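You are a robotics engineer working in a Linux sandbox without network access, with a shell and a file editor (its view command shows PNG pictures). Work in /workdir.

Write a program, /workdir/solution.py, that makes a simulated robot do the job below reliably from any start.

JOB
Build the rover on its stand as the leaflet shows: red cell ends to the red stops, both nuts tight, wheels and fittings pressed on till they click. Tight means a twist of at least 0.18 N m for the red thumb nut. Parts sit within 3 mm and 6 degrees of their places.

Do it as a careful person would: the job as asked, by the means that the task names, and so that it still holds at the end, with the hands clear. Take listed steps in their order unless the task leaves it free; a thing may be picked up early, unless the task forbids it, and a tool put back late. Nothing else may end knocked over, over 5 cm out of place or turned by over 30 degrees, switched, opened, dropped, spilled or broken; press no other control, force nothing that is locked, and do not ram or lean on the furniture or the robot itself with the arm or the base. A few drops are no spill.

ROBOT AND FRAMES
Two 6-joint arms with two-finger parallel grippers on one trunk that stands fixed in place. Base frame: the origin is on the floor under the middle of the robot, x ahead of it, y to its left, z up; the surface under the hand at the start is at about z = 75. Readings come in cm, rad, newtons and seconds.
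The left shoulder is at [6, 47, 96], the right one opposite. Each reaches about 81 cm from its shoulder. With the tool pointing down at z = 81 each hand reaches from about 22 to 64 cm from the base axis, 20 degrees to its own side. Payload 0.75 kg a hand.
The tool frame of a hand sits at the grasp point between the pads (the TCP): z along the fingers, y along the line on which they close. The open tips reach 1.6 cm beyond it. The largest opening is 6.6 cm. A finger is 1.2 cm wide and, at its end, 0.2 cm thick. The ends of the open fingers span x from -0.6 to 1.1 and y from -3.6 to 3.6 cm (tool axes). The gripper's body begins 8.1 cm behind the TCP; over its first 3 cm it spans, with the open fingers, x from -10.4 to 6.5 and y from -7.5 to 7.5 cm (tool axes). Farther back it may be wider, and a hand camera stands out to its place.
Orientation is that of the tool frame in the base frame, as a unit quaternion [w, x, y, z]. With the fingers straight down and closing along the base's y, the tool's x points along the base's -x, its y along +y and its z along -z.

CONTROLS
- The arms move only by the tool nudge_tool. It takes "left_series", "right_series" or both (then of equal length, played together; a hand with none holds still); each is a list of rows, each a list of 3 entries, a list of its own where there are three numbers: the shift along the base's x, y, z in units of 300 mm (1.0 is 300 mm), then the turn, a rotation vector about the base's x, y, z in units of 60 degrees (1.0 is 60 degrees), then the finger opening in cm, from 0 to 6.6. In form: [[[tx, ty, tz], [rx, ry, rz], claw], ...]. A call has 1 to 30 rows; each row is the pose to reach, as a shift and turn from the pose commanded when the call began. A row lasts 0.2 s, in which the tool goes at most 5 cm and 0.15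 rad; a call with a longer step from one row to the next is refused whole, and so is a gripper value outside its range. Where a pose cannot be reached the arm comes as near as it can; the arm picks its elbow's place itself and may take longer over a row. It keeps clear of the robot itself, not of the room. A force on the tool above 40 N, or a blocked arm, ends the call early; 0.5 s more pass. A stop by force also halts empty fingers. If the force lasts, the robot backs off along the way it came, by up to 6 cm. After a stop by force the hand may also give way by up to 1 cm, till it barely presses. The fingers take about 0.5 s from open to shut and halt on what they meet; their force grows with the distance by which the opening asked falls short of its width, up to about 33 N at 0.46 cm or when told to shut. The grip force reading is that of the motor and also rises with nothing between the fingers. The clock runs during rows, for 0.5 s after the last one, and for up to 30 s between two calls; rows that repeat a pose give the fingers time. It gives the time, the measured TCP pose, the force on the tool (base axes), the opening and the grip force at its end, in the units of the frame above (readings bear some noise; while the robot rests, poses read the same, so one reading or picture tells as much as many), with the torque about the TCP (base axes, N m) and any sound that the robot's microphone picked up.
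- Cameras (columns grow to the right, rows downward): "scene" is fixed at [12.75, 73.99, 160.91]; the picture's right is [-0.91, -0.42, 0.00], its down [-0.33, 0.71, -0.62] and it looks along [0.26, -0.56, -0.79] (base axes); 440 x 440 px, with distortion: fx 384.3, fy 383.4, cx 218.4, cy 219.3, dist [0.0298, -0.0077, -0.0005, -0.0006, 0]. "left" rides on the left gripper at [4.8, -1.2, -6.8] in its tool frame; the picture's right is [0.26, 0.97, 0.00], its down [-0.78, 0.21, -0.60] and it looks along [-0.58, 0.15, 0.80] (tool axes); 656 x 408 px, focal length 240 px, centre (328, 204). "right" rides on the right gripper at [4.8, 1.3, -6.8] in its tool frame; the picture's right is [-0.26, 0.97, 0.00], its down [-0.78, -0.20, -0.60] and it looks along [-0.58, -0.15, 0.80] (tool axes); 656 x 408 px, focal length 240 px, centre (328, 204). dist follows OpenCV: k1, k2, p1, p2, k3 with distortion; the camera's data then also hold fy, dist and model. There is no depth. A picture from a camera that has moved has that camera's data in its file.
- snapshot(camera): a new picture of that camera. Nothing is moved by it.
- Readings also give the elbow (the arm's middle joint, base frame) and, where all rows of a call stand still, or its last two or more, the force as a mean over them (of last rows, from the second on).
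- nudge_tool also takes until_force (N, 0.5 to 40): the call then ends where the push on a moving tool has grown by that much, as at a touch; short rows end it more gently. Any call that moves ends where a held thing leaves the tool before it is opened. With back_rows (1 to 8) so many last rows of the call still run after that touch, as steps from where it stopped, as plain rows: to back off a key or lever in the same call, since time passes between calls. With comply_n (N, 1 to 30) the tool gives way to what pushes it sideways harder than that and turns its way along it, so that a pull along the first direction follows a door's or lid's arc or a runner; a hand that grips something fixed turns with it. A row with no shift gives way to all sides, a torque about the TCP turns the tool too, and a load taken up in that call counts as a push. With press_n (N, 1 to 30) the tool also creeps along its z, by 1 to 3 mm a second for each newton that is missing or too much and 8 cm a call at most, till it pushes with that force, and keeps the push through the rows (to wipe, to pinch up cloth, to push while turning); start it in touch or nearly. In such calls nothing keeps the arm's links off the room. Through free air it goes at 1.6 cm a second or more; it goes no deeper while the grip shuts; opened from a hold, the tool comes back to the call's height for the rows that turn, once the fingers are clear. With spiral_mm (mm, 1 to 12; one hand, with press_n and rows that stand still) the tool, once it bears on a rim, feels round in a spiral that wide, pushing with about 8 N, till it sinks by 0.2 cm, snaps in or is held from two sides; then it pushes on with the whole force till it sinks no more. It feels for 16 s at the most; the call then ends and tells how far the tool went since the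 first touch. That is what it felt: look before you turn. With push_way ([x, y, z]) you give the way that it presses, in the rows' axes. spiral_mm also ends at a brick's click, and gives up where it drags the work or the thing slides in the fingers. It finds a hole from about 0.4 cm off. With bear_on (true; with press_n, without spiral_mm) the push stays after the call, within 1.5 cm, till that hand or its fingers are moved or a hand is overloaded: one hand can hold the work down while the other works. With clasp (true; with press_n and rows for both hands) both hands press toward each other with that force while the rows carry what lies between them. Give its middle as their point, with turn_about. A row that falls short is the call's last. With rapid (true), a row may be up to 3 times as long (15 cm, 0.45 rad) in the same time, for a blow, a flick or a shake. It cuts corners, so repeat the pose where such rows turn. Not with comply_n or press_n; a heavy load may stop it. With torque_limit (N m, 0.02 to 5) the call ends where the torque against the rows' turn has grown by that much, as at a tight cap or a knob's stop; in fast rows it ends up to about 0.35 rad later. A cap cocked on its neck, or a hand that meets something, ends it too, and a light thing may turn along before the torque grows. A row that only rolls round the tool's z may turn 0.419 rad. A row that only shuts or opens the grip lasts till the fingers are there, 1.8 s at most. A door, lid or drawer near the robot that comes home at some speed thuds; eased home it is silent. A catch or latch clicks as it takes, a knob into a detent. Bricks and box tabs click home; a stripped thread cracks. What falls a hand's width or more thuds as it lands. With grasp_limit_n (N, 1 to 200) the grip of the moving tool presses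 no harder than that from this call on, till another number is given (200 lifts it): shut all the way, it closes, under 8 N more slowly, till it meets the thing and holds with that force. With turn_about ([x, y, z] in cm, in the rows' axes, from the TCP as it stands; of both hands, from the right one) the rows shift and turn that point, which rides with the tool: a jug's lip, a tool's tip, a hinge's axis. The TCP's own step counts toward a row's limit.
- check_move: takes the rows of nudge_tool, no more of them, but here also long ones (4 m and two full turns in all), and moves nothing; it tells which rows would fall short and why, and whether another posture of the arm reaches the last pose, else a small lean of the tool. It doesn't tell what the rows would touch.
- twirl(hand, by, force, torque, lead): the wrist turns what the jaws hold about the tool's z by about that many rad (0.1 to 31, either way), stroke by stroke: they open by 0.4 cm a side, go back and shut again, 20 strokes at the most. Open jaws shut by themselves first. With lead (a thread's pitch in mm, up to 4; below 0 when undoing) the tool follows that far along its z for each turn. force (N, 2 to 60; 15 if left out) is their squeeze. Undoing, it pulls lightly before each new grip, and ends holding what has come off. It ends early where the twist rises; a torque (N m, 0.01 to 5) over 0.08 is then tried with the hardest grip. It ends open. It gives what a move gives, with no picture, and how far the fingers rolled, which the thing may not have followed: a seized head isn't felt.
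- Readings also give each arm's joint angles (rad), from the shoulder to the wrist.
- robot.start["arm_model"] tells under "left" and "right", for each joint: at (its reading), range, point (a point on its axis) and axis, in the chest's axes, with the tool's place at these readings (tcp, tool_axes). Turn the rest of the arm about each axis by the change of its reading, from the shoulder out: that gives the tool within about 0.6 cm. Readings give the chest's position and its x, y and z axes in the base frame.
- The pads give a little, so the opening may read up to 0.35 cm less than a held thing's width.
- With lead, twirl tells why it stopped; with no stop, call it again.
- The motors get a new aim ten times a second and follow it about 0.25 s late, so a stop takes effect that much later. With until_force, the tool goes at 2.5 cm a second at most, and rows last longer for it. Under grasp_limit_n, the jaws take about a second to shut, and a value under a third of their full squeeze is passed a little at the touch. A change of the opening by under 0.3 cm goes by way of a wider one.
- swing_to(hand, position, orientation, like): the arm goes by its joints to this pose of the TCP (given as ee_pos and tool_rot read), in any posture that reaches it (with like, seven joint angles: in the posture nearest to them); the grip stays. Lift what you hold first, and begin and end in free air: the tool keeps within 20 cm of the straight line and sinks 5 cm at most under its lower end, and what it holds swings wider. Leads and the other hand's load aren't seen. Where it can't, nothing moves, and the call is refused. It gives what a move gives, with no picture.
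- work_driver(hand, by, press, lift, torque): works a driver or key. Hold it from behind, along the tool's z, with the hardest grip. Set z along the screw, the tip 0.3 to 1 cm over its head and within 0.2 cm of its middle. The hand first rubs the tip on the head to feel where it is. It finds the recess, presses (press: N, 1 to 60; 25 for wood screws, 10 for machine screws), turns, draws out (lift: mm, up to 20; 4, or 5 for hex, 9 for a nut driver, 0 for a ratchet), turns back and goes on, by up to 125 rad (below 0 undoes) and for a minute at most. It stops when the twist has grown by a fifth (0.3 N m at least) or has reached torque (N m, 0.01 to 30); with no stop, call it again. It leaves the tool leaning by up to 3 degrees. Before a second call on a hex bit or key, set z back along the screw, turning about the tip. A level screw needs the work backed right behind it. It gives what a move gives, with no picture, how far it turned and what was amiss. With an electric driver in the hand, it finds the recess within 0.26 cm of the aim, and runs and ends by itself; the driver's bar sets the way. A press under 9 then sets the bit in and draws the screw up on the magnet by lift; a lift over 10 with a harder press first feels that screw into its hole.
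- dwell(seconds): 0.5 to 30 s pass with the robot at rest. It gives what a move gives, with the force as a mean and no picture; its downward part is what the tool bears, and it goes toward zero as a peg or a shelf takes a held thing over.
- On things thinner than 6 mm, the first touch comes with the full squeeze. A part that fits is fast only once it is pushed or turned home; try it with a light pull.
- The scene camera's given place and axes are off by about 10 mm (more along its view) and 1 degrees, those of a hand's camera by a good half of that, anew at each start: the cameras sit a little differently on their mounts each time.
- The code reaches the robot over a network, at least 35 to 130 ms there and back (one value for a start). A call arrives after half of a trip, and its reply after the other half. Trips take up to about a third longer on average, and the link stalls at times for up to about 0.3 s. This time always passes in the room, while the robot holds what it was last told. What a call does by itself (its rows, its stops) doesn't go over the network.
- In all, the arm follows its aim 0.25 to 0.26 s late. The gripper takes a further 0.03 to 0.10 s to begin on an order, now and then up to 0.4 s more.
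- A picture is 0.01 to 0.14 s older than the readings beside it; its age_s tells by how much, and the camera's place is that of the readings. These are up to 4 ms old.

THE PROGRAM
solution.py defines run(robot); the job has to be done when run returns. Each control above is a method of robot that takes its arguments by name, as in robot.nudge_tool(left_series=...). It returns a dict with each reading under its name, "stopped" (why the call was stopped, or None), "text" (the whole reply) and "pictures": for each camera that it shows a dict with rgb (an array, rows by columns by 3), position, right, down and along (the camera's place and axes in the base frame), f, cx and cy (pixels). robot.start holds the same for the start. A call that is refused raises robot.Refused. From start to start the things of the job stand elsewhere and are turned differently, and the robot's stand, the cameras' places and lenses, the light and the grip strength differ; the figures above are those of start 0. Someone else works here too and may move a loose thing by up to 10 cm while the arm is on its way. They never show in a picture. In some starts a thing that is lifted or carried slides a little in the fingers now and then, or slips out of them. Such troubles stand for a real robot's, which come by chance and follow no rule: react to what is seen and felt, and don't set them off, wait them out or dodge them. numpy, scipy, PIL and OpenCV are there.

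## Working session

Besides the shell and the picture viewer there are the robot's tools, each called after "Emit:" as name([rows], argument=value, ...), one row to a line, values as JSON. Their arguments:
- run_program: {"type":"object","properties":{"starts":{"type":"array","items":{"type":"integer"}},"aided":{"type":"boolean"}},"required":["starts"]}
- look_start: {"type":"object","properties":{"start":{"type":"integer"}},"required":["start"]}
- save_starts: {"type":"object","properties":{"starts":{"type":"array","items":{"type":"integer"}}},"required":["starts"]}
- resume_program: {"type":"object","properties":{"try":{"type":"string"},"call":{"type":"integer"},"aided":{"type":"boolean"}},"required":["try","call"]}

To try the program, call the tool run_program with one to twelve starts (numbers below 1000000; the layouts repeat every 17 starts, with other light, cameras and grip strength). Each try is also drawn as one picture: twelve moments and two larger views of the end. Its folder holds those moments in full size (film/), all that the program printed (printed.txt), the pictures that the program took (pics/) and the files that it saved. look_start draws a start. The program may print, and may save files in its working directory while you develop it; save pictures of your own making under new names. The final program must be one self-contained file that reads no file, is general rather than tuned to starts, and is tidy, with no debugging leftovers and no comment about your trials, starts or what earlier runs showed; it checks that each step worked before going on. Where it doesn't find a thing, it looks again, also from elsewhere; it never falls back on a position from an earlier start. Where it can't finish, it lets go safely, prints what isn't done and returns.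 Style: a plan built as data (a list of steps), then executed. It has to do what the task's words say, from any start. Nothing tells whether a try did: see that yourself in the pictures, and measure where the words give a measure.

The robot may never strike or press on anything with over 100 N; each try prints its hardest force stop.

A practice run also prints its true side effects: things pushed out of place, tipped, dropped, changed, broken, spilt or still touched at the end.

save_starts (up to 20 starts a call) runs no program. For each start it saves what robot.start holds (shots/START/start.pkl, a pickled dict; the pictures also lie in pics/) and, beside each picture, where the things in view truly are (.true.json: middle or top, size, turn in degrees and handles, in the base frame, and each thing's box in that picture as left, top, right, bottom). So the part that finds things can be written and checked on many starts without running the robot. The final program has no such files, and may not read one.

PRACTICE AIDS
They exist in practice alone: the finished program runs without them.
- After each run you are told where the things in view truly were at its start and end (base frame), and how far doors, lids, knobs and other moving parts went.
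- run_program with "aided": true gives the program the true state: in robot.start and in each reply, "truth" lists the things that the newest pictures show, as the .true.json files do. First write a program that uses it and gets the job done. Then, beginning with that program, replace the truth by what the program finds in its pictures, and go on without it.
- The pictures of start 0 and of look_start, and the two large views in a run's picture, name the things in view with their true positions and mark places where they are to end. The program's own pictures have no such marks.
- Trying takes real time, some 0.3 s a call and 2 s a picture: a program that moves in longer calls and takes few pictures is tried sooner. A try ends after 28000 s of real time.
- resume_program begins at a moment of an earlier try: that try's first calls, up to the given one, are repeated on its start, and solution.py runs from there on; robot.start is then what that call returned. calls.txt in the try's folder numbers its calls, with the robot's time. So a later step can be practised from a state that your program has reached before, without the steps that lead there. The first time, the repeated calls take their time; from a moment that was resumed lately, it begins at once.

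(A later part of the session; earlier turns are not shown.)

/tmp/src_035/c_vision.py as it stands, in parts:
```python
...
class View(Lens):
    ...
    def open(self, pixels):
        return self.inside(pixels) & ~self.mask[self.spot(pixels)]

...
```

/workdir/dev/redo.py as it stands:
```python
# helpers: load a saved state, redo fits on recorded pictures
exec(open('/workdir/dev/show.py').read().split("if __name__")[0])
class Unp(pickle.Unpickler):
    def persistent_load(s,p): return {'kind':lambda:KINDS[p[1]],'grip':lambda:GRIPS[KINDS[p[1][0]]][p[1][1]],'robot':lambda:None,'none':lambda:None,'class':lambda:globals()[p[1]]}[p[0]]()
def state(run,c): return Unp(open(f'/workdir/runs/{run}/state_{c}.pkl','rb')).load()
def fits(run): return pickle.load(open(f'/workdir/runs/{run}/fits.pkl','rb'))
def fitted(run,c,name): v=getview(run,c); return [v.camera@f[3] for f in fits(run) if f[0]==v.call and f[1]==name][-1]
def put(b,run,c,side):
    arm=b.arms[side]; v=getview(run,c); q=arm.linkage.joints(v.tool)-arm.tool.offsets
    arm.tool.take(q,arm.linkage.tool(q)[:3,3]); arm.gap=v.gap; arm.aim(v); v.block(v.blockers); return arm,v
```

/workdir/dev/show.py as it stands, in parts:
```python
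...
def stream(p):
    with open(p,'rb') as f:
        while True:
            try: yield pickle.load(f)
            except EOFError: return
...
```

```bash
cd /workdir && awk -F'[][ ]' '$2>=271 && $2<=440' runs/035_start69/log.txt | cut -c1-150 | grep -v "  see \(chassis\|cell\) True" | awk 'NR<=95'
```

```text
[271 380s]   see motor True q0.92 sh0.93 n112 d [0.01 0.08 0.19] [-2.8 -0.6  0.9]
[271 380s]   misfit -0.06 0.05 0.5 off seat [ 0.02  0.04 -0.06] [-0.5 -0.  -0.2]
[271 380s] SEATED rear right motor True off seat [ 0.02  0.04 -0.06] [-0.5 -0.  -0.2]
[271 380s] STATE fit the front cell rss 280 MB
[271 380s] route cell [47.81 -9.2  76.17] right grip 2 lean 18 relay [47.88  4.02 76.35]
[274 388s]   see cell False q0.27 sh1.00 n99 d [0. 0. 0.] [0. 0. 0.]
[274 388s]   see cell False q0.20 sh0.98 n102 d [0. 0. 0.] [0. 0. 0.]
[274 388s]   see lidar True q1.12 sh0.79 n109 d [-0.11 -0.19 -0.19] [-1.5  0.1 -0.6]
[274 388s]   see wheel True q1.28 sh0.51 n104 d [-0.18 -0.42 -0.02] [-0.5  0.2  0.3]
[274 388s]   see antenna True q0.98 sh1.00 n79 d [-0.06 -0.02 -0.01] [ 0.7 -0.5 -3.7]
[274 388s] relocate cell True [47.55 -9.36 76.15]
[277 391s]   settled [ 0.08 -0.   -0.03] [-0.2 -0.4  0.1] F [-2.3 -2.2  2.1]
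[281 395s]   settled [-0.3   0.01 -0.5 ] [-0.1  0.5  0.4] F [-4.3 -2.3  3.1]
[282 396s]   jaws right (0,) gap 1.7
[287 402s]   settled [ 0.19 -0.07  0.17] [-0.1 -0.1  0.2] F [ 1.3  1.2 -1.2]
[288 404s]   bore [-0.12  0.13 -0.16] [-0.3  0.1 -0.1] F [-2.5 -3.   0.4] gap 1.69
[289 404s]   jaws right (2.8,) gap 2.81
[290 406s] route cell [47.94  0.63 76.31] left grip 1 lean 20 relay None
[296 418s]   settled [-0.02 -0.1   0.02] [ 0.  -0.  -0.5] F [-2.9  3.4  1. ]
[299 422s]   settled [ 0.    0.06 -0.14] [ 0.1  0.  -0.1] F [-4.6  5.3  2.2]
[300 422s]   jaws left (0,) gap 1.71
[320 446s]   settled [-0.05 -0.01 -0.55] [-0.1 -0.4  0.1] F [-1.   1.1 -1.9]
[320 446s]   misfit 2.30 0.05 0.2 off seat [0.05 0.   2.3 ] [ 0.1  0.  -0.1]
[321 447s]   bore [-0.07  0.08 -0.43] [-0.1 -0.3  0.1] F [-2.2  0.4  0.4] gap 1.71
[322 447s]   misfit 2.20 0.14 0.3 off seat [ 0.06 -0.13  2.2 ] [0.2 0.  0.2]
[323 451s]   rubbed 0.11 [ 0.13 -0.13  0.09] [-0.3 -0.8 -0.2] F [-4.8  2.4  0. ] gap 1.71
[324 451s]   misfit 2.11 0.09 0.6 off seat [-0.04  0.08  2.11] [0.4 0.  0.5]
[325 454s]   rubbed 0.22 [0.06 0.07 0.16] [-0.2 -0.9 -0. ] F [-3.4  2.5 -0.5] gap 1.71
[326 454s]   misfit 1.91 0.19 0.4 off seat [ 0.15 -0.12  1.91] [ 0.4 -0.  -0. ]
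[327 456s]   bore [-0.2   0.1  -0.81] [-0.4 -0.2  0. ] F [ 0.6 -0.3 -1.1] gap 1.71
[328 456s]   misfit 2.18 0.22 0.3 off seat [ 0.16 -0.15  2.18] [ 0.3 -0.  -0. ]
[329 459s]   rubbed 0.11 [-0.02 -0.08  0.11] [-0.4 -0.7  0.2] F [-5.8  2.1 -1. ] gap 1.71
[330 459s]   misfit 2.04 0.11 0.5 off seat [-0.02  0.11  2.04] [0.5 0.  0.1]
[331 461s]   bore [-0.18 -0.06 -0.96] [-0.3 -0.2  0. ] F [-0.5 -0.2 -2.1] gap 1.71
[332 461s]   misfit 2.49 0.09 0.4 off seat [0.06 0.06 2.49] [ 0.4  0.  -0.1]
[333 464s]   rubbed 0.11 [0.09 0.02 0.16] [-0.4 -0.8  0.1] F [-5.8  1.7 -0.3] gap 1.71
[334 464s]   misfit 2.33 0.20 0.4 off seat [-0.2  -0.04  2.33] [ 0.4 -0.   0.1]
[335 466s]   bore [-0.23 -0.02 -0.99] [-0.3  0.1 -0.1] F [-1.8 -0.4  0.6] gap 1.71
[336 466s]   misfit 2.81 0.02 0.3 off seat [-0.01 -0.02  2.81] [ 0.3  0.  -0.1]
[337 469s]   rubbed 0.11 [-0.07 -0.13  0.03] [-0.3 -0.8 -0. ] F [-4.   1.8  1. ] gap 1.71
[338 469s]   misfit 2.74 0.18 0.2 off seat [-0.16  0.09  2.74] [0.2 0.  0.1]
[339 473s]   rubbed 0.22 [ 0.03 -0.06  0.25] [-0.2 -0.8  0.1] F [-6.1  2.  -0.4] gap 1.71
[340 473s]   misfit 2.47 0.15 0.3 off seat [-0.14  0.04  2.47] [ 0.3 -0.  -0. ]
[341 474s]   bore [-0.19 -0.03 -0.65] [-0.2 -0.2  0. ] F [ 3.8 -2.3 -1.7] gap 1.71
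[342 474s]   misfit 2.61 0.15 0.2 off seat [-0.15 -0.01  2.61] [ 0.2 -0.  -0. ]
[343 478s]   rubbed 0.11 [-0.02 -0.04  0.19] [-0.2 -0.6 -0.2] F [-6.   2.9 -0.3] gap 1.71
[344 478s]   misfit 2.41 0.34 0.4 off seat [-0.34 -0.02  2.41] [0.4 0.  0.2]
[345 479s]   bore [-0.34  0.1  -0.87] [-0.2  0.3 -0.2] F [ 3.6 -1.6 -1.1] gap 1.71
[346 479s]   misfit 2.75 0.20 0.1 off seat [-0.14 -0.14  2.75] [ 0.1 -0.   0.1]
[347 483s]   rubbed 0.11 [-0.03  0.02  0.1 ] [-0.1 -0.7  0. ] F [-6.   1.9 -0.1] gap 1.71
[348 483s]   misfit 2.63 0.52 0.2 off seat [-0.52  0.03  2.63] [ 0.2  0.  -0. ]
[349 486s]   rubbed 0.22 [-0.04 -0.01  0.2 ] [-0.3 -0.5 -0.2] F [-2.6  1.1 -0.8] gap 1.71
[350 486s]   misfit 2.40 0.39 0.5 off seat [-0.38  0.05  2.4 ] [ 0.4 -0.   0.1]
[351 488s]   bore [-0.23 -0.01 -0.53] [-0.4 -0.1 -0.2] F [ 0.   0.1 -1.5] gap 1.71
[352 488s]   misfit 2.42 0.42 0.4 off seat [-0.41  0.04  2.42] [ 0.4 -0.   0.1]
[353 491s]   rubbed 0.11 [-0.04 -0.06  0.16] [-0.2 -0.4  0. ] F [-5.2  2.2 -0.5] gap 1.71
[354 491s]   misfit 2.25 0.66 0.3 off seat [-0.65  0.11  2.25] [0.3 0.  0.1]
[355 493s]   bore [-0.24 -0.02 -0.85] [-0.2 -0.1 -0. ] F [ 0.9 -0.2 -1.1] gap 1.71
[356 493s]   misfit 2.60 0.59 0.2 off seat [-0.59  0.06  2.6 ] [ 0.1 -0.   0.1]
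[357 496s]   rubbed 0.11 [-0.1  -0.03  0.15] [-0.3 -0.6  0.1] F [-6.6  2.4 -0.6] gap 1.71
[358 496s]   misfit 2.43 0.76 0.5 off seat [-0.75  0.08  2.43] [ 0.5 -0.  -0. ]
[359 498s]   bore [-0.29  0.13 -0.53] [ 0.1  0.2 -0. ] F [ 6.9 -1.7 -1.2] gap 1.71
[360 498s]   misfit 2.44 0.71 0.1 off seat [-0.71 -0.1   2.44] [-0.1  0.  -0.1]
[361 501s]   rubbed 0.11 [-0.08 -0.18  0.11] [-0.3 -0.6 -0.2] F [-6.4  2.8  0.3] gap 1.71
[362 501s]   misfit 2.34 0.98 0.6 off seat [-0.93  0.3   2.34] [0.6 0.  0.2]
[363 505s]   rubbed 0.22 [0.02 0.1  0.28] [-0.3 -0.5 -0. ] F [-5.9  1.4 -0.7] gap 1.71
[364 505s]   misfit 2.02 0.92 0.4 off seat [-0.92  0.05  2.02] [0.4 0.  0. ]
[365 506s]   bore [-0.3   0.11 -0.7 ] [-0.3  0.1  0. ] F [ 5.9 -2.6 -1.2] gap 1.71
[366 506s]   misfit 2.18 0.83 0.4 off seat [-0.83  0.    2.18] [ 0.4 -0.  -0. ]
[367 510s]   rubbed 0.11 [-0.09 -0.06  0.13] [-0.2 -0.4 -0.1] F [-3.8  2.1 -0.3] gap 1.71
[368 510s]   misfit 2.03 1.11 0.3 off seat [-1.07  0.28  2.03] [ 0.3 -0.   0. ]
[369 511s]   bore [-0.3  -0.03 -0.75] [-0.   0.2 -0.1] F [ 3.5 -1.1 -2. ] gap 1.71
[370 511s]   misfit 2.26 1.02 0.2 off seat [-0.99  0.21  2.26] [0.2 0.  0.1]
[371 515s]   rubbed 0.11 [-0.16 -0.03  0.05] [-0.2 -0.3 -0.1] F [-1.7  0.4  1. ] gap 1.71
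[372 515s]   misfit 2.17 1.24 0.3 off seat [-1.22  0.21  2.17] [0.2 0.  0.2]
[373 518s]   rubbed 0.22 [-0.06 -0.02  0.2 ] [-0.3 -0.5  0. ] F [-6.   1.9 -0.4] gap 1.71
[374 518s]   misfit 1.94 1.22 0.4 off seat [-1.2   0.23  1.94] [ 0.3 -0.   0.1]
[375 520s]   bore [-0.4   0.04 -0.62] [-0.2  0.  -0.2] F [ 5.7 -2.9 -0.5] gap 1.71
[376 520s]   misfit 2.03 1.10 0.3 off seat [-1.09  0.14  2.03] [0.2 0.  0.2]
[377 524s]   rubbed 0.11 [-0.08 -0.01  0.02] [-0.2 -0.7 -0.1] F [-5.4  1.9 -0.6] gap 1.71
[378 524s]   misfit 1.98 1.56 0.4 off seat [-1.53  0.28  1.98] [ 0.3 -0.   0.2]
[379 527s]   rubbed 0.22 [-0.03  0.03  0.23] [-0.3 -0.6 -0.2] F [-6.3  2.5  1. ] gap 1.71
[380 527s]   misfit 1.73 1.49 0.5 off seat [-1.48  0.21  1.73] [0.5 0.  0.2]
[381 528s]   bore [-0.31  0.09 -0.51] [-0.   0.1 -0.2] F [ 5.5 -3.5 -1.7] gap 1.71
[382 528s]   misfit 1.69 1.46 0.2 off seat [-1.45  0.14  1.69] [ 0.1 -0.   0.2]
[383 532s]   rubbed 0.11 [-0.15 -0.05  0.08] [-0.2 -0.5 -0.2] F [-6.5  1.6  1.4] gap 1.71
[384 532s]   misfit 1.60 1.69 0.3 off seat [-1.65  0.36  1.6 ] [0.3 0.  0.1]
[385 536s]   rubbed 0.22 [0.02 0.08 0.26] [-0.3 -0.7  0.2] F [-6.3  1.8  1. ] gap 1.71
[386 536s]   misfit 1.30 1.71 0.4 off seat [-1.69  0.24  1.3 ] [ 0.4 -0.  -0. ]
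[387 537s]   bore [-0.31  0.07 -0.76] [-0.3 -0.1  0.1] F [ 0.7  0.1 -1.4] gap 1.71
[388 537s]   misfit 1.53 1.61 0.4 off seat [-1.6   0.24  1.53] [ 0.3 -0.   0.2]
[389 541s]   rubbed 0.11 [-0.12  0.01  0.11] [-0.2 -0.2 -0.1] F [-7.1  1.6 -0.5] gap 1.71
[390 541s]   misfit 1.37 1.89 0.3 off seat [-1.86  0.34  1.37] [ 0.1 -0.   0.2]
[391 542s]   bore [-0.5   0.14 -0.98] [ 0.1  0.3 -0.1] F [2.8 0.  0.4] gap 1.71
[392 542s]   misfit 1.81 1.63 0.2 off seat [-1.62  0.21  1.81] [ 0.1 -0.   0.1]
```

```bash
cd /workdir && cat dev/cmds.py; cat > /tmp/a.py <<'E'
exec(open('/workdir/dev/redo.py').read())
for run in ['035_start69','035_start66','035_start58','035_start53','035_start74','035_start71']:
    import glob,re
    cs=sorted(int(re.findall(r'state_(\d+)',p)[0]) for p in glob.glob(f'/workdir/runs/{run}/state_*.pkl'))
    print(run)
    for c in cs[2::3]:
        b=state(run,c); print('  ',c,*[(np.round((a.sag-a.SAG)*1000)).astype(int) for a in b.arms.values()])
E
python /tmp/a.py
```

```text
exec(open('/workdir/dev/redo.py').read())
def series(run,side='left'):
    """call, commanded joints, measured joints, force, claw; the command is rebuilt from the saved states"""
    L=Linkage(side); S={int(f.split('_')[-1][:-4]):f for f in glob.glob(f'/workdir/runs/{run}/state_*.pkl')}; out=[]; T=None
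    for n,k,kw,r in stream(f'/workdir/runs/{run}/replies.pkl'):
        if n-1 in S: T=L.tool(state(run,n-1).arms[side].command)
        if side+'_series' in kw and T is not None:
            p,w,c=kw[side+'_series'][-1]; T=moved(T,np.r_[np.array(p)*30,np.array(w)*PI/3])
            out.append((n,L.joints(T),np.delete(r[side+'_joint angles'],2),np.array(r[side+'_contact_force']),len(kw[side+'_series']),r[side+'_ee_pos'],r[side+'_tool_rot']))
    return out
if __name__=='__main__':
    A=series(sys.argv[1]); a,b=int(sys.argv[2]),int(sys.argv[3])
    for p,c in zip(A,A[1:]):
        if a<=c[0]<=b: print(c[0],c[4],'dcmd',np.rint(1000*(c[1]-p[1])).astype(int),'dq',np.rint(1000*(c[2]-p[2])).astype(int),'q-cmd',np.rint(1000*(c[2]-c[1])).astype(int),np.round(np.array(c[5])-p[5],2),c[3])
035_start69
   36 [  2  17 -11  -5   4   3] [ 3 -2 10 -8 -5  8]
   140 [-4 15 -5 12 -1 -9] [ 3 -2 10 -8 -5  8]
   472 [  3  37 -50  -5  50   7] [  5 -11   4 -10  -7  11]
035_start66
   26 [ 3  2  3 -5 -2 11] [ 0  3  7 -1 -3  2]
   146 [  0  -1  14   0 -27   1] [  1 -13   1  -3  -3  -2]
   291 [ 12 -25 -12 -31  25  37] [  2 -13   1  -2  -3   0]
   414 [ -3   0 -41  25  50 -19] [ 2 -6 -2  0  0  1]
   597 [ 14 -31 -10 -21  15  30] [ 2 -6 -2  0  0  1]
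   793 [ 13  -2 -38 -15  50  18] [ 2 -6 -2  0  0  1]
   898 [ 10   6 -32 -20  27   6] [ 2 -6 -2  0  0  1]
   1106 [  7 -15 -25 -10  50  19] [ 6 -6  5 -4 -4 10]
035_start58
   24 [ 1  7 -5 -5  0  4] [ 2  0  6 -4  0  6]
   111 [-3 10 -9  6  2 -8] [  6 -11  -5  -4   2   7]
   210 [  5  -2   7 -26 -25  29] [  6 -11  -5  -4   2   7]
   307 [  5  -2  10  -8 -28   9] [  6 -11  -5  -4   2   7]
   445 [ -2   2   3  10 -26 -10] [  6 -11  -5  -4   2   7]
   632 [  6  19 -17  -1   6   3] [  1 -16   3  -3   0   5]
   754 [  3   5   5  -4 -24   5] [  2 -13  -1  -2  -1   9]
   869 [ 10   1   3  -7 -28  14] [ -1 -12   1  -2   0   1]
035_start53
   27 [ 2  3  3 -7  0  7] [  1 -13   6  -4  -6  -1]
   122 [  1   5   8  -7 -11   2] [  1 -13   6  -4  -6  -1]
   247 [ 2  8  3 -9 -8  7] [  7 -12   4  -6  -7   2]
   359 [ 4 13 -3 -6 -4  2] [  7 -13   5  -5  -5   8]
   513 [-2  8  1  5 -8 -4] [  7 -13   5  -5  -5   8]
   719 [ 1  7  1 -6 -5  6] [  4 -16   8  -5  -9   6]
   848 [ 2  9  1 -4 -2 -2] [  0 -10   2  -2  -6   6]
   1009 [  6 -13   5  -6  -8   7] [ -4  15  -5  16   6 -17]
035_start74
   50 [ 2  3 -2 -6  5 10] [ 0  4  7 -1 -3  0]
   150 [ 1  4  8 -2 -8  0] [  4 -11   4  -6  -5   1]
   306 [  2  -1  13  -6 -13   7] [  9  -6   3 -10  -8  11]
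   421 [ -1   2  11   0 -11  -3] [ 2 -7  3 -6 -7  2]
   566 [ 1  1  4  2 -7  3] [ 2 -7  3 -6 -7  2]
   779 [ 4  2  8 -5 -6 10] [ 5 -5  0 -5 -4  4]
   935 [ 2 16  1  0 -3  3] [ 8 -7  3 -8 -7  4]
   1102 [ 4  1  1 -4  1  3] [ 3 -9  4 -6 -8  4]
035_start71
   24 [-3 10 -8 -5  0 -1] [ 2  8  0 -5  2  4]
   122 [  3   7   9  -6 -13   3] [ 11 -15   4  -7  -4   8]
   270 [ 0  9  0  1 -4 -5] [  9  -8   5  -8 -10   7]
   381 [ -2   5   8  -1 -12   1] [ 11 -16   8  -8  -6  10]
   537 [-3 -1 12  7 -9 -3] [ 11 -16   8  -8  -6  10]
```

```bash
cd /workdir && grep -h "   ! " runs/035_start58/log.txt | grep -v "snap\|thud" | cut -c1-260 | head; echo ---; grep -h "   ! " runs/035_start69/log.txt | cut -c1-420 | head -4; python dev/cmds.py 035_start69 192 216; grep -h "   ! " runs/035_start*/log.txt | sed 's/^.*   ! //' | sed 's/[0-9.]\+/N/g' | cut -c1-170 | sort | uniq -c | sort -rn | head -20
```

```text
---
[198 287s]    ! nudge_tool stopped in row 1 (left hand): the held thing left the tool; the commanded pose is now the measured one ['stopped in row 1 (left hand): the held thing left the tool; the commanded pose is now the measured one']
192 2 dcmd [ 0  0  1 -3  1  6] dq [0 0 0 0 0 0] q-cmd [  6   5  -5  22 -13 -21] [0.   0.01 0.01] [-2.2  0.6  8.5]
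193 2 dcmd [ 4  1  1 -1  1  0] dq [ 0  0  0 -2  0  0] q-cmd [  2   5  -6  21 -14 -21] [0. 0. 0.] [ 0.1 -1.8  8. ]
194 2 dcmd [-4  1  1  1  1 -3] dq [ 0 -1  5  0 -7  0] q-cmd [  6   3  -1  20 -22 -18] [-0.01  0.   -0.01] [ 1.3 -2.8 10. ]
195 1 dcmd [ 11 -22 -13   0 -13   2] dq [ 0  0 -1  0  7  0] q-cmd [ -5  25  11  20  -3 -20] [0.   0.05 0.06] [-2.2  2.1 -0.4]
196 1 dcmd [0 0 0 0 0 0] dq [ 0  0 -5  2  3  0] q-cmd [ -5  25   6  22   0 -20] [ 0.01 -0.02  0.08] [-1.2  0.6 -0.5]
197 4 dcmd [  0 -75 -14  20  74 -24] dq [  0 -56  -9  16  72 -18] q-cmd [ -4  44  11  18  -2 -14] [-0.01  0.08  3.22] [-0.2  0.8 -1.8]
198 12 dcmd [-398 -372  535  481  272 -524] dq [ 0 -9 -4  3 -2 -5] q-cmd [ 394  407 -528 -460 -276  506] [ 0.14 -0.22  0.73] [ 1.6 -2.2  0.1]
199 1 dcmd [ -1 -23 -14  12  11  -3] dq [ 0  0  2 -1 -2  0] q-cmd [ 394  430 -512 -473 -289  508] [ 0.03 -0.01  0.02] [-0.5  0.9 -0.9]
200 1 dcmd [ 0  1 -2 -1  1  0] dq [ 0  0 -2  0  0  0] q-cmd [ 394  430 -512 -472 -290  508] [ 0.01 -0.01  0.02] [-1.1  0.7 -1.2]
201 1 dcmd [0 0 0 0 0 0] dq [0 0 0 0 0 0] q-cmd [ 394  430 -512 -472 -290  508] [ 0.   -0.01  0.03] [-0.3  0.9 -1.4]
202 4 dcmd [  -4 -126   64   -3   55    9] dq [  13 -131  122  -13    2   19] q-cmd [ 412  425 -454 -481 -343  519] [-1.59  0.89  3.81] [ 2.9 -3.3 -0.6]
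204 22 dcmd [-1184  -652   268  -565   240 -2448] dq [-1034 -1164   859   220   838 -2647] q-cmd [562 -87 138 303 256 320] [-21.29  49.97  19.04] [ 1.6 -0.5  1.3]
208 22 dcmd [1901  404 -140 -157  294 1969] dq [ 1384  1018 -1002  -283  -133  1394] q-cmd [  45  527 -725  177 -171 -255] [  2.06 -53.6   -9.21] [-0.9  5.1 -0.5]
210 20 dcmd [-1218   324   -64  1495  -607 -3395] dq [ -864   422  -392  1044   -21 -2623] q-cmd [  399   625 -1053  -274   415   517] [28.44 16.79 -7.2 ] [-7.3  1.4  1. ]
212 14 dcmd [  642  -267   550 -3315  -824  3345] dq [ 487 -260  467 -790 -560  581] q-cmd [  243   632 -1136  2250   679 -2247] [-10.17 -13.25  -2.44] [-0.1 -0.8  1.3]
214 5 dcmd [  -6  176  -70 -149   94  168] dq [ -14  157 -132  -44   16   54] q-cmd [  236   614 -1198  2355   601 -2361] [ 2.    0.16 -5.31] [-3.9  4.2  0.3]
216 2 dcmd [ 21  27 -10 -40  19  41] dq [  6  38 -51  -7  10   0] q-cmd [  220   624 -1239  2389   592 -2402] [ 0.28 -0.56 -0.65] [-3.4  4.7  0.4]
     82 nudge_tool None ['stops so far: N, the hardest at N N']
     39 nudge_tool None ['heard: snap']
      3 nudge_tool stopped in row N (left hand): the held thing left the tool; the commanded pose is now the measured one ['stopped in row N (left hand): the held thing left the 
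      2 nudge_tool stopped in row N (left hand): the held thing left the tool; the commanded pose is now the measured one ['heard: thud', 'stopped in row N (left hand): the held 
      1 nudge_tool stopped in row N (left hand): the held thing left the tool; the commanded pose is now the measured one ['stops so far: N, the hardest at N N', 'stopped in row 
      1 nudge_tool stopped in row N (left hand): the force on the tool passed its limit at N N (the readings are from after the stop); the commanded pose is now the measured one 
      1 nudge_tool None ['left hand out of reach, approached as far as the arm can: row N (row N: joint N at its end (N is at the shoulder); short by N cm and N rad)']
      1 nudge_tool None ['heard: pop']
```

```bash
cd /workdir && awk -F'[][ ]' '$2>=100 && $2<=150' runs/035_start65/log.txt | cut -c1-150 | grep -v "  see \(chassis\|cell\|wheel\|nut\) True" | grep -v weigh | tail -32; python dev/show.py 035_start65 135. 142. 144. 146.
```

```text
[121 196s]   misfit 0.32 0.14 0.5 off seat [ 0.02 -0.14  0.32] [-0.5  0.   0.3]
[122 198s]   bore [ 0.03  0.02 -0.17] [-0.2 -0.2 -0.1] F [0.2 0.3 3.5] gap 2.41
[123 198s]   see motor True q0.56 sh0.94 n119 d [ 0.01 -0.01 -0.03] [-0.   0.4 -0.3]
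[123 198s]   misfit 0.00 0.05 0.8 off seat [-0.01 -0.05 -0.  ] [-0.6  0.   0.6]
[123 198s] enter True
[125 200s]   jaws left (3.34,) gap 3.32
[127 201s]   see motor True q0.63 sh0.97 n119 d [ 0.03  0.01 -0.01] [ 2.   0.9 -0.3]
[127 201s]   misfit -0.00 0.06 1.8 off seat [-0.01 -0.06 -0.02] [-1.5 -0.   1. ]
[127 201s] SEATED front left motor True off seat [-0.01 -0.06 -0.02] [-1.5 -0.   1. ]
[127 201s] STATE fit the front right motor rss 202 MB
[127 201s] route motor [48.46  9.36 76.65] left grip 1 lean 14 relay None
[129 206s]   see motor True q0.90 sh1.00 n115 d [-0.03  0.06 -0.14] [ 2.  -0.5 -0.5]
[131 208s]   see motor True q0.88 sh1.00 n128 d [-0.01  0.01 -0.03] [ 1.8 -0.5 -0.1]
[132 209s]   settled [ 0.04 -0.04  0.09] [ 0.1 -0.1  0.2] F [-3.3  4.   0.3]
[134 211s]   settled [0.1  0.06 0.01] [-0.3 -0.1  0.1] F [ 1.1 -1.  -1.9]
[135 212s]   jaws left (0,) gap 2.4
[137 216s]    ! nudge_tool stopped in row 10 (left hand): the held thing left the tool; the commanded pose is now the measured one ['heard: thud', 'st
[137 216s] TROUBLE fit the front right motor the left arm stopped: stopped in row 10 (left hand): the held thing left the tool; the commanded pose is 
[138 217s] TROUBLE regroup the motor slipped out check_grip < regroup
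[140 219s]   jaws left (3.34,) gap 3.33
[144 225s]   see motor True q1.12 sh1.00 n81 d [-0.05 -0.01  0.1 ] [0.8 0.3 0.1]
[144 225s]   see motor None q0.51 sh1.00 n86 d [0. 0. 0.] [0. 0. 0.]
[144 225s]   see lidar True q0.73 sh0.83 n106 d [0.03 0.3  0.28] [-0.3  0.   0.3]
[146 230s]   see board None q0.21 sh0.29 n83 d [0. 0. 0.] [0. 0. 0.]
[146 230s]   see motor True q1.22 sh0.83 n85 d [-0.    0.12 -0.03] [-0.9  0.2 -0.5]
[146 230s]   see motor None q0.55 sh0.86 n65 d [0. 0. 0.] [0. 0. 0.]
[146 230s] recovered motor [51.16 10.51 76.75] z [-0.29 -0.96  0.05]
[146 230s] TROUBLE fit the front right motor no grip takes the motor to its place route < fetch < bring < mount
[150 238s]   see motor True q1.13 sh1.00 n84 d [ 0.03 -0.02  0.06] [-0.  -0.4 -0. ]
[150 238s]   see motor True q1.05 sh0.94 n67 d [-0.   -0.02  0.05] [-0.5 -1.  -0.1]
[150 238s]   see motor True q0.69 sh0.96 n94 d [ 0.    0.   -0.01] [ 0.   0.1 -0.1]
[150 238s]   see cell None q0.59 sh0.32 n24 d [0. 0. 0.] [0. 0. 0.]
```

View /workdir/v.png

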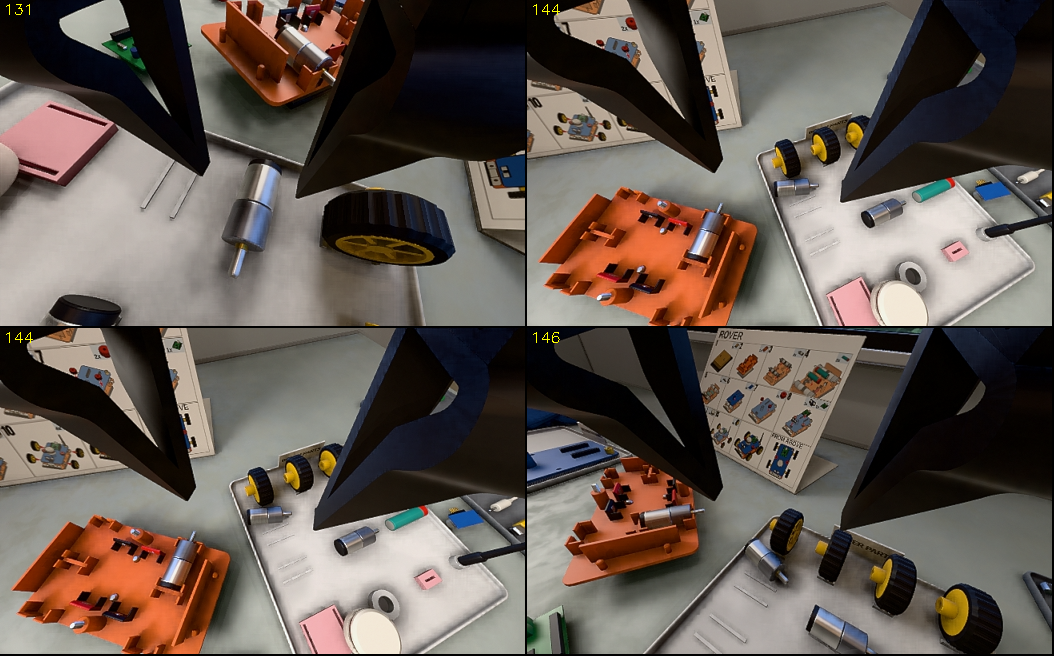

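```bash
cd /workdir && cat > /tmp/a.py <<'E'
exec(open('/workdir/dev/redo.py').read())
for run in ['035_start66','035_start58','035_start53','035_start74']:
    R=list(stream(f'/workdir/runs/{run}/replies.pkl'))
    rows=sum(len(next(iter(kw.values()))) for n,k,kw,r in R if k=='nudge_tool'); nn=sum(k=='nudge_tool' for n,k,kw,r in R); ns=sum(k=='snapshot' for n,k,kw,r in R)
    print(run,'nudges',nn,'rows',rows,'snaps',ns,'motion s',rows*.2+nn*.5,'sim',R[-1][3]['time_s'],open(f'/workdir/runs/{run}/log.txt').read()[-30:].strip())
E
python /tmp/a.py; cat dev/sim.py | head -120
```

```text
035_start66 nudges 856 rows 4747 snaps 255 motion s 1377.4 sim 1567.2 ]
[1111 1567s] END real 2289s
035_start58 nudges 655 rows 3930 snaps 218 motion s 1113.5 sim 1305.1 ]
[873 1305s] END real 1987s
035_start53 nudges 771 rows 4715 snaps 243 motion s 1328.5 sim 1612.6 ]
[1014 1613s] END real 2370s
035_start74 nudges 832 rows 5353 snaps 274 motion s 1486.6000000000001 sim 1705.4 ]
[1106 1705s] END real 2777s
# stand-in with drawn pictures and simple holding; usage: sim.py start [event=call ...]
import sys,os,pickle,numpy as np,time
N=int(sys.argv[1]); os.system(f'rm -rf /tmp/sim{N}'); os.makedirs(f'/tmp/sim{N}'); os.chdir(f'/tmp/sim{N}')
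G={'__name__':'sol'}; exec(compile(open('/workdir/solution.py').read(),'solution.py','exec'),G); globals().update({k:v for k,v in G.items() if k[:2]!='__'})
COL=dict(orange=(205,90,35),red=(200,35,30),blue=(35,95,190),teal=(25,125,112),green=(25,105,50),yellow=(205,160,30),wood=(190,140,80),black=(15,15,17),slate=(50,50,58),white=(215,212,200),metal=(190,190,195),steel=(100,105,115),faint=(120,115,90),open=(0,0,0),paper=(215,205,185))
class Robot:
    class Refused(Exception): pass
    def __init__(s,n):
        s.start=pickle.load(open(f'/workdir/shots/{n}/start.pkl','rb')); s.r={k:v for k,v in s.start.items()}; s.r['text']=''; s.r['stopped']=None; s.pics=0; s.n=0
        s.T={k:Linkage(k).tool(np.delete(s.r[k+'_joint angles'],2)) for k in ('left','right')}; s.rng=np.random.default_rng(n)
        s.off={k:s.rng.normal(size=6)*1.3*DEG for k in s.T}; s.held={k:None for k in s.T}; s.mount={}; s.nom={}
        for k in s.T:
            p=s.start['pictures'][k]; s.nom[k]=inv(s.T[k])@camera_of(p); s.mount[k]=moved(inv(s.T[k])@pose(p['position'],Rotation.from_matrix(np.array([p['right'],p['down'],p['along']]).T).as_matrix()),s.rng.normal(size=6)*[.2,.2,.3,.005,.005,.005])
        kinds={k.name:k for k in G.values() if isinstance(k,Kind)}; s.things=[]
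        for k in kinds.values():
            for name,where,credit in sorted([t for t in pickle.load(open(f'/workdir/dev/sv/sv{n}.pkl','rb'))[0] if t[0]==k.name],key=lambda t:-t[2])[:k.count]: s.things.append([k,s.lay(k,where)])
        s.events={int(a.split('=')[1]):a.split('=')[0] for a in sys.argv[2:]}; s.due=None
    def lay(s,k,where,floor=None):
        rest=max(k.rests,key=lambda r:r[2,:3]@where[2,:3]); m=carry(where,k.middle)
        out=pose(m,turn_onto(where[:3,:3]@rest[2,:3],UP)@where[:3,:3]); out[2,3]=TABLE+(k.raised if floor is None else floor)+carry(rest,k.middle)[2]
        return out@pose(-k.middle)
    def fall(s,t):
        k=t[0]; m=carry(t[1],k.middle)+s.rng.uniform(-3,3,3); rest=k.rests[s.rng.integers(len(k.rests)) if k.size<8 else 0]
        w=s.lay(k,pose(m)@rot_z(s.rng.uniform(0,6))@pose(-carry(rest,k.middle))@rest,0); P=np.concatenate([carry(o[1],o[0].fine) for o in s.things if o is not t])
        tilt=pose(m)@rot_x(.12)@pose(-m); up=w
        for z in np.arange(10,0,-.1):
            up=shift(z=z)@pose(carry(w,k.middle))@rot_x(.12)@pose(-carry(w,k.middle))@w
            if k.hull.distance(carry(inv(up),P)).min()<.1: break
        else: up=w
        print('  fell to',carry(up,k.middle).round(1),up[:3,2].round(2)); return up
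    def true(s,side): L=Linkage(side); return L.tool(L.joints(s.T[side])+s.off[side])
    def nudge_tool(s,**kw):
        s.n+=1; s.r['stopped']=None; s.due=s.events.get(s.n,s.due)
        for side in s.T:
            rows=kw.get(side+'_series')
            if not rows: continue
            assert len(rows)<=30; last=s.T[side]
            for p,w,c in rows:
                T=moved(s.T[side],np.r_[np.array(p)*30,np.array(w)*PI/3]); d=step_between(last,T); assert norm(d[:3])<=5 and (norm(d[3:])<=.15 or norm(d[:3])<1e-6 and norm(d[3:])<.419),d; last=T
            q=Linkage(side).joints(T)
            if norm(Linkage(side).tool(q)[:3,3]-T[:3,3])>.05: print('  out of reach',s.n)
            far=norm((T-s.T[side])[:3,3])>8
            s.T[side]=T; s.r[side+'_joint angles']=list(np.insert(q,2,0)); s.r[side+'_ee_pos']=list(T[:3,3]); tool=s.true(side); h=s.held[side]
            if h: h[0][1]=tool@h[1]
            if h and s.due=='drop' and far:
                k=h[0][0]; h[0][1]=s.fall(h[0]); s.held[side]=h=None; s.due=None; s.r['stopped']='the thing left the fingers'; print('  dropped',k.name)
            if h and s.due=='slide' and far: h[1]=pose(TIP)@rot_y(.15)@shift(z=.2)@pose(-TIP)@h[1]; h[0][1]=tool@h[1]; s.due=None; print('  slid',h[0][0].name)
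            if not h and s.due=='move' and far:
                t=min(s.things,key=lambda t:norm(carry(t[1],t[0].middle)-T[:3,3])); t[1]=s.lay(t[0],pose((36,28,0))@rot_z(1)@pose(-t[1][:3,3]*[1,1,0])@t[1]); s.due=None; print('  moved',t[0].name)
            if h and c>h[2]+.1: s.held[side]=h=None
            if not h and c<s.r[side+'_finger_gap']-.1:
                for t in s.things:
                    P=carry(inv(tool)@t[1],t[0].points); P=P[(np.abs(P[:,0]-.28)<.6)&(P[:,2]<1.6)&(P[:,2]>.3)&(np.abs(P[:,1])<s.r[side+'_finger_gap']/2+.05)]
                    if len(P)>1 and np.ptp(P[:,1])>c and (not h or len(P)>h[3]): h=[t,inv(tool)@t[1],np.ptp(P[:,1]),len(P)]
                s.held[side]=h
            s.r[side+'_finger_gap']=h[2]-.05 if h else c
            s.r['heard']='snap' if h and h[0][0].name in ('bumper','sensor','board','antenna','lidar','wheel') and 'press_home' in [f.name for f in __import__('traceback').extract_stack()] else None
            s.r['time_s']+=len(rows)*.2+.6
        return dict(s.r)
    def snapshot(s,camera):
        s.pics+=1; tool=s.true(camera); L=Lens(tool@s.mount[camera],240.2,(328,204),(408,656)); eye=L.camera[:3,3]; gap=s.r[camera+'_finger_gap']
        rays=L.rays(np.stack(np.meshgrid(np.arange(656),np.arange(408)),-1)); depth=np.full((408,656),1e9); im=np.zeros((408,656,3),np.float32)+(135,138,128)
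        for so in [x for k,w in s.things for x in placed(k.solids,w)]+placed(fingers(gap)+knuckles(gap),tool):
            z=(so.corners-eye)@L.camera[:3,2]
            if z.max()<.5: continue
            px=L.project(so.corners); lo=np.clip(px.min(0),0,(656,408)).astype(int); hi=np.clip(px.max(0)+2,0,(656,408)).astype(int); sl=np.s_[lo[1]:hi[1],lo[0]:hi[0]]
            if (hi<=lo).any(): continue
            d,i,nrm=cast([so],eye,rays[sl].reshape(-1,3)); d=d.reshape(depth[sl].shape); m=d<depth[sl]; depth[sl][m]=d[m]
            im[sl][m]=np.outer(.72+.28*nrm[m.ravel()]@unit([-.4,.5,1]),COL[so.material])
        im=cv2.GaussianBlur(im,(0,0),.8)+s.rng.normal(size=im.shape)*1.5
        C=s.T[camera]@s.nom[camera]; return dict(text='taken',stopped=None,pictures={camera:dict(rgb=im.clip(0,255).astype(np.uint8),f=240.2,cx=328,cy=204,position=C[:3,3],right=C[:3,0],down=C[:3,1],along=C[:3,2])})
    def __getattr__(s,k): return lambda **kw: dict(s.r)
Arm.PLAY=Arm.PLAY_PER_CM=np.zeros(6); Arm.SAG=np.zeros(6); Arm.STIFFNESS=np.ones(6)*1e9
R=Robot(N); t=time.time(); G['run'](R); print(N,'sim %.0fs pics %d cpu %.0fs'%(R.r['time_s'],R.pics,time.time()-t))
```

```bash
cd /workdir && cat dev/stub.py | cut -c1-260 | head -60; cat dev/sub.py; cat src/e_zchart.py; grep -n "^def \|^class " src/a_geometry.py src/c_vision.py
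```

```text
# kinematic stand-in with perfect sight, for catching slips in the code and the planning
import runpy,sys,os,pickle,numpy as np,time
D='/tmp/stub'+sys.argv[1]*sys.argv[1].isdigit(); os.makedirs(D,exist_ok=True); os.chdir(D)
G={'__name__':'sol'}; exec(compile(open('/workdir/solution.py').read(),'solution.py','exec'),G); globals().update({k:v for k,v in G.items() if k[:2]!='__'})
class Robot:
    class Refused(Exception): pass
    def __init__(s,n):
        s.start=pickle.load(open(f'/workdir/shots/{n}/start.pkl','rb')); s.r={k:v for k,v in s.start.items()}; s.r['text']=''; s.r['stopped']=None; s.n=0; s.rows=0; s.pics=0
        s.T={k:Linkage(k).tool(np.delete(s.r[k+'_joint angles'],2)) for k in ('left','right')}
    def nudge_tool(s,**kw):
        for side in s.T:
            rows=kw.get(side+'_series')
            if not rows: continue
            assert len(rows)<=30; last=s.T[side]
            for p,w,c in rows:
                T=moved(s.T[side],np.r_[np.array(p)*30,np.array(w)*PI/3]); d=step_between(last,T); assert norm(d[:3])<=5 and (norm(d[3:])<=.15 or norm(d[:3])<1e-6 and norm(d[3:])<.419),d; last=T
            s.T[side]=T; q=Linkage(side).joints(T); s.r[side+'_joint angles']=list(np.insert(q,2,0)); s.r[side+'_ee_pos']=list(T[:3,3])
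            s.r[side+'_finger_gap']=c if c>0 else s.width
            s.r['time_s']+=len(rows)*.2+.6
        return dict(s.r)
    def snapshot(s,camera): s.pics+=1; return dict(s.r)
    def __getattr__(s,k): return lambda **kw: dict(s.r)
Arm.PLAY=Arm.PLAY_PER_CM=np.zeros(6); Arm.SAG=np.zeros(6); Arm.STIFFNESS=np.ones(6)*1e9
class V: pass
_e=exposure; G['exposure']=lambda v,*a:(0,0,0) if isinstance(v,V) else _e(v,*a); Workshop.linked=lambda s:True
def snap(s): s.robot.snapshot(camera=s.side); return V()
Arm.snapshot=snap; Eye.calibrate=lambda s,v:1; World.observe=World.track=lambda *a,**k:True; World.check_ends=lambda *a:None; World.discover=lambda *a:None
_take=Workshop.take
def take(s,thing,arm,grip,tool): R.width=grip.width-.1; return _take(s,thing,arm,grip,tool)
Workshop.take=take
_roll=Builder.roll; twist=[0]
def roll(s,arm,axis,hold,a,b,push=None):
    _roll(s,arm,axis,hold,a,b,push); twist[0]+=(a-b) if push else 0; arm.torque=np.array([0,0,.3 if twist[0]>37 else .05])
Builder.roll=roll
_screw=Builder.screw
def screw(s,*a): twist[0]=0; return _screw(s,*a)
Builder.screw=screw
_bear=Builder.press_home
def ph(s,arm,seat,aside): arm.heard+=' snap'; return _bear(s,arm,seat,aside)
Builder.press_home=ph; Chart.add=lambda *a:None; Eye.aim=lambda *a:None
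def survey(s):
    import glob
    F=sorted(glob.glob(f'/workdir/runs/*_start{n}/state_*.pkl'),key=lambda f:(-int(f.split('/')[3][:3]),int(f.split('_')[-1][:-4])))
    if n>33:
        old=Unpickler(open([f for f in F if not f.endswith('_0.pkl')][0],'rb')).load(); s.world.chart=old.world.chart
        L=[(t.kind.name,t.pose,t.credit) for t in old.world.things]
        for k in s.arms: s.arms[k].tool.offsets=old.arms[k].tool.offsets; s.arms[k].tool.adjust(np.zeros(12))
    else: s.world.chart.__dict__.update(pickle.load(open(f'/workdir/dev/sv/chart{n}.pkl','rb'))); L=pickle.load(open(f'/workdir/dev/sv/sv{n}.pkl','rb'))[0]
    for name,where,credit in L:
        k=[k for k in KIT if k.name==name][0]; t=Thing(s.world.filter,k); t.local=where; t.credit=credit; s.world.things.append(t)
    for k in KIT:
        for t in sorted(s.world.of(k),key=lambda t:-t.credit)[k.count:]: s.world.things.remove(t)
PLAN[0]=(PLAN[0][0],survey,[])
PLAN[:]=[(a,getattr(Builder,f.__name__,f) if f is not survey else f,c) for a,f,c in PLAN]
for n in map(int,sys.argv[1:]):
    R=Robot(n if n<34 else 17+n%17); t=time.time(); G['run'](R); print(n,'sim %.0fs pics %d cpu %.0fs'%(R.r['time_s'],R.pics,time.time()-t))
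def sub(p,*pairs):
    p='/workdir/src/'+p+'.py' if '.' not in p else p; s=open(p).read()
    for a,b in zip(pairs[::2],pairs[1::2]):
        assert s.count(a)==1,(p,a,s.count(a)); s=s.replace(a,b)
    open(p,'w').write(s)


class Chart:
    """The table from above, in cells of 1 cm: where it is bare, and where the leaflet's easel stands."""

    CELLS = np.stack(np.meshgrid(np.arange(*AREA[0]), np.arange(*AREA[1]), TABLE, indexing="ij"), -1)[:, :, 0]

    def __init__(self):
        self.bare, self.paper = np.zeros(self.CELLS.shape[:2], bool), np.zeros(self.CELLS.shape[:2])
        self.easel = np.zeros((0, 3))

    def cell(self, points):
        at = np.rint(points[..., :2] - self.CELLS[0, 0, :2]).astype(int).clip(0, np.array(self.bare.shape) - 1)
        return at[..., 0], at[..., 1]

    def add(self, view):
        pixels, offsets = view.project(self.CELLS), self.CELLS - view.camera[:3, 3]
        spots, distance = view.spot(pixels), np.linalg.norm(offsets, axis=2)
        seen = view.open(pixels) & (offsets @ view.camera[:3, 2] > 3)
        colours = view.soft[spots]
        pale = (colours.min(2) > 0.75 * colours.max(2)) & (colours.max(2) > 70)
        calm = cv2.blur(view.edges[0].max(0), (5, 5))[spots] < 0.12
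        self.bare |= seen & pale & calm & (distance < 42)
        warmth = (colours[..., 0] - colours[..., 1]) / (colours.max(2) + 20)
        self.paper += seen * (ramp(warmth, 0.01, 0.04) * (2 - calm) - pale * calm) * ramp(distance, 70, 30)

    def find_easel(self):
        """Puts points on the sheet whose foot has paper behind it and none before or beside it."""
        paper, best = np.tanh(self.paper), (-np.inf, None)
        along, across = (a.ravel() for a in np.meshgrid(np.arange(-23.5, 24), np.arange(-3.5, 5)))
        inside = np.where((np.abs(along) < 20.5) & (across > 0), 1, -1)
        feet = self.CELLS[(self.CELLS[..., 0] > 58) & (np.abs(self.CELLS[..., 1] - 20) < 25)]
        for yaw in np.arange(-28, 29, 2) * DEG:
            scores = paper[self.cell(feet[:, None] + carry(rot_z(yaw), np.c_[across, along, 0 * along]))] @ inside
            best = max(best, (scores.max(), pose(feet[scores.argmax()]) @ rot_z(yaw)), key=lambda entry: entry[0])
        self.easel = carry(best[1], [(0.25 * z - 1, y, z) for z in range(32) for y in range(-22, 23)])

    def room(self):
        """For each cell, how far it is to the nearest one that isn't bare."""
        return cv2.distanceTransform(np.pad(self.bare, 1).astype(np.uint8), cv2.DIST_L2, 5)[1:-1, 1:-1]

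    def grazing(self, tool, gap):
        """The cost of the hand's body hanging low over rims, holders and other clutter."""
        corners = carry(tool, hand_shape(round(gap, 1))[1][16:])
        return 3 * (ramp(corners[:, 2] - TABLE, 2.6, 1.2) * (self.room()[self.cell(corners)] < 1.5)).max()
src/a_geometry.py:23:def turn(vector):
src/a_geometry.py:27:def turn_vector(matrix):
src/a_geometry.py:31:def pose(place=(0, 0, 0), axes=None):
src/a_geometry.py:39:def shift(x=0.0, y=0.0, z=0.0):
src/a_geometry.py:43:def rot_x(angle):
src/a_geometry.py:48:def rot_y(angle):
src/a_geometry.py:53:def rot_z(angle):
src/a_geometry.py:58:def inv(a):
src/a_geometry.py:62:def carry(a, points):
src/a_geometry.py:66:def unit(v):
src/a_geometry.py:71:def norm(v):
src/a_geometry.py:75:def ramp(value, low, high):
src/a_geometry.py:79:def wrap(angle):
src/a_geometry.py:83:def moved(a, step):
src/a_geometry.py:88:def step_between(a, b):
src/a_geometry.py:92:def between(a, b, stride, twist):
src/a_geometry.py:99:def turn_onto(a, b):
src/a_geometry.py:107:def nearest_spin(a, b):
src/a_geometry.py:113:def heading(a):
src/a_geometry.py:130:class Solid:
src/a_geometry.py:177:def box(xs, ys, zs, material, holes=()):
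src/a_geometry.py:181:def lathe(profile, material, x=0.0, y=0.0, holes=()):
src/a_geometry.py:190:def rod(zs, radius, material, x=0.0, y=0.0, holes=()):
src/a_geometry.py:194:def slab(xs, ys, zs, corner, material, holes=()):
src/a_geometry.py:203:def placed(solids, where):
src/a_geometry.py:207:def thinned(points, spacing):
src/a_geometry.py:212:def skin(solids, spacing):
src/a_geometry.py:233:def cast(solids, eye, rays):
src/c_vision.py:5:class Lens:
src/c_vision.py:27:class View(Lens):
src/c_vision.py:91:class Outline:
src/c_vision.py:170:class Fit:
src/c_vision.py:178:def spread(place, angle):
src/c_vision.py:183:def match(strength, exact, predicted, width):
src/c_vision.py:190:def agreement(matched, weight, normal):
src/c_vision.py:198:def fit(views, solids, guess, covariance, others=(), rounds=3, tries=1500, riders=()):
src/c_vision.py:243:def exposure(view, kind, where, others=()):
src/c_vision.py:257:def filling(view, kind, where, others=()):
src/c_vision.py:267:def template(kind, rest, bearing, slant):
src/c_vision.py:284:def scan(view, kind, rest, rise, wanted, taken, most):
```

```bash
cd /workdir && grep "see bumper" runs/035_start69/log.txt | cut -c1-70 | head -8; grep -n "^AREA\|^TABLE" src/*.py; for d in runs/03[1-5]_start*; do grep -m1 " things " $d/log.txt | tr ';' '\n' | sed 's/^.*things//' | awk -v d=$(basename $d) '$2<1.9{print d,$0}'; done; grep -h "STATE make room round the stand" runs/03[1-5]_start*/log.txt | cut -d' ' -f1 | tr '\n' ' '
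```

```text
[531 723s]   see bumper False q0.09 sh1.00 n179 d [0. 0. 0.] [0. 0. 0.
[531 723s]   see bumper False q0.09 sh1.00 n179 d [0. 0. 0.] [0. 0. 0.
[533 728s]   see bumper False q0.41 sh1.00 n60 d [0. 0. 0.] [0. 0. 0.]
[535 732s]   see bumper False q0.10 sh1.00 n111 d [0. 0. 0.] [0. 0. 0.
[537 738s]   see bumper True q0.79 sh1.00 n98 d [-0.18 -0.56 -0.16] [-
[539 743s]   see bumper False q0.09 sh1.00 n177 d [0. 0. 0.] [0. 0. 0.
[539 743s]   see bumper False q0.09 sh1.00 n177 d [0. 0. 0.] [0. 0. 0.
[541 748s]   see bumper None q0.54 sh1.00 n61 d [0. 0. 0.] [0. 0. 0.]
src/a_geometry.py:16:TABLE = 75.0
src/a_geometry.py:18:AREA = (20, 80), (-50, 92)
031_start38  nut 0.9 [61.9 30.  76. ]
031_start38  motor 1.5 [ 54.  -10.3  76.6]
031_start38  motor 1.5 [ 48.4 -10.2  76.8]
031_start38  lidar 1.0 [ 32.1 -19.1  76.9]
031_start40  nut 1.7 [27.4 45.7 75.9]
031_start40  lidar 0.8 [ 26.6 -21.1  76.7]
031_start40  board 0.9 [ 70.1 -22.7  76.2]
031_start47  nut 1.8 [59.1 40.2 75.5]
032_start52  chassis 1.6 [53.2 69.6 77.5]
032_start52  motor 1.6 [53.2 -0.3 76.7]
032_start52  motor 0.8 [53.   8.9 76.8]
032_start57  bumper 1.8 [44.9 62.3 76.6]
032_start57  nut 1.4 [27.2 45.7 75.9]
032_start57  lidar 1.0 [ 26.5 -20.9  76.9]
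033_start36  motor 1.4 [42.8 -9.8 76.6]
033_start36  motor 0.8 [48.1 -7.3 76.6]
033_start42  chassis 1.6 [45.6 67.  77.6]
033_start42  nut 1.0 [29.8 74.7 76. ]
033_start42  nut 1.0 [27.9 50.1 76. ]
033_start44  motor 1.0 [50.4  9.6 76.5]
033_start45  antenna 1.1 [35.5 -5.1 78.5]
033_start63  antenna 1.1 [ 35.2 -26.3  79.2]
034_start36  motor 1.4 [42.7 -9.8 76.4]
034_start36  motor 0.8 [48.2 -7.3 76.6]
034_start45  antenna 1.2 [35.5 -5.1 78.5]
034_start48  nut 1.8 [56.  45.3 75.8]
034_start48  board 1.5 [36.1 23.7 76.2]
034_start48  wheel 1.0 [58.8  0.4 78.5]
034_start48  antenna 1.8 [ 39.2 -10.   79.2]
034_start48  wheel 1.1 [61.1 -3.4 79. ]
034_start48  cell 0.9 [47.8 -8.6 76. ]
034_start48  wheel 1.1 [61.4  3.7 79.3]
034_start48  cell 1.1 [53.4 -9.3 76.4]
034_start49  chassis 1.3 [51.8 66.6 77.4]
034_start49  motor 1.6 [47.6  0.1 76.5]
034_start49  cell 1.7 [47.6 -8.8 76. ]
034_start49  cell 1.7 [53.  -9.  76.3]
034_start49  motor 0.9 [53.   9.5 76.4]
034_start50  sensor 1.7 [50.7 14.7 75.7]
035_start53  motor 0.8 [48.1 -9.6 76.3]
035_start65  nut 1.7 [55.7 42.  75.9]
035_start65  wheel 1.4 [55.5 10.8 78.5]
035_start65  cell 1.3 [48.8 -9.  76.2]
035_start65  cell 1.1 [43.2 -9.1 76.2]
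035_start66  motor 1.6 [52.7  9.  76.7]
035_start66  board 1.3 [35.2 18.9 76.4]
035_start69  bumper 0.9 [ 54.7 -45.3  76.2]
035_start71  board 1.8 [33.4 19.9 76. ]
035_start74  lidar 0.8 [ 26.8 -21.3  77. ]
[22 [28 [22 [22 [22 [22 [24 [22 [22 [22 [22 [28 [24 [22 [22 [22 [22 [22 [24 [26 [30 [22 [22 [22 [24 [22 [26 [24 [34 [22 [22 [22 
```

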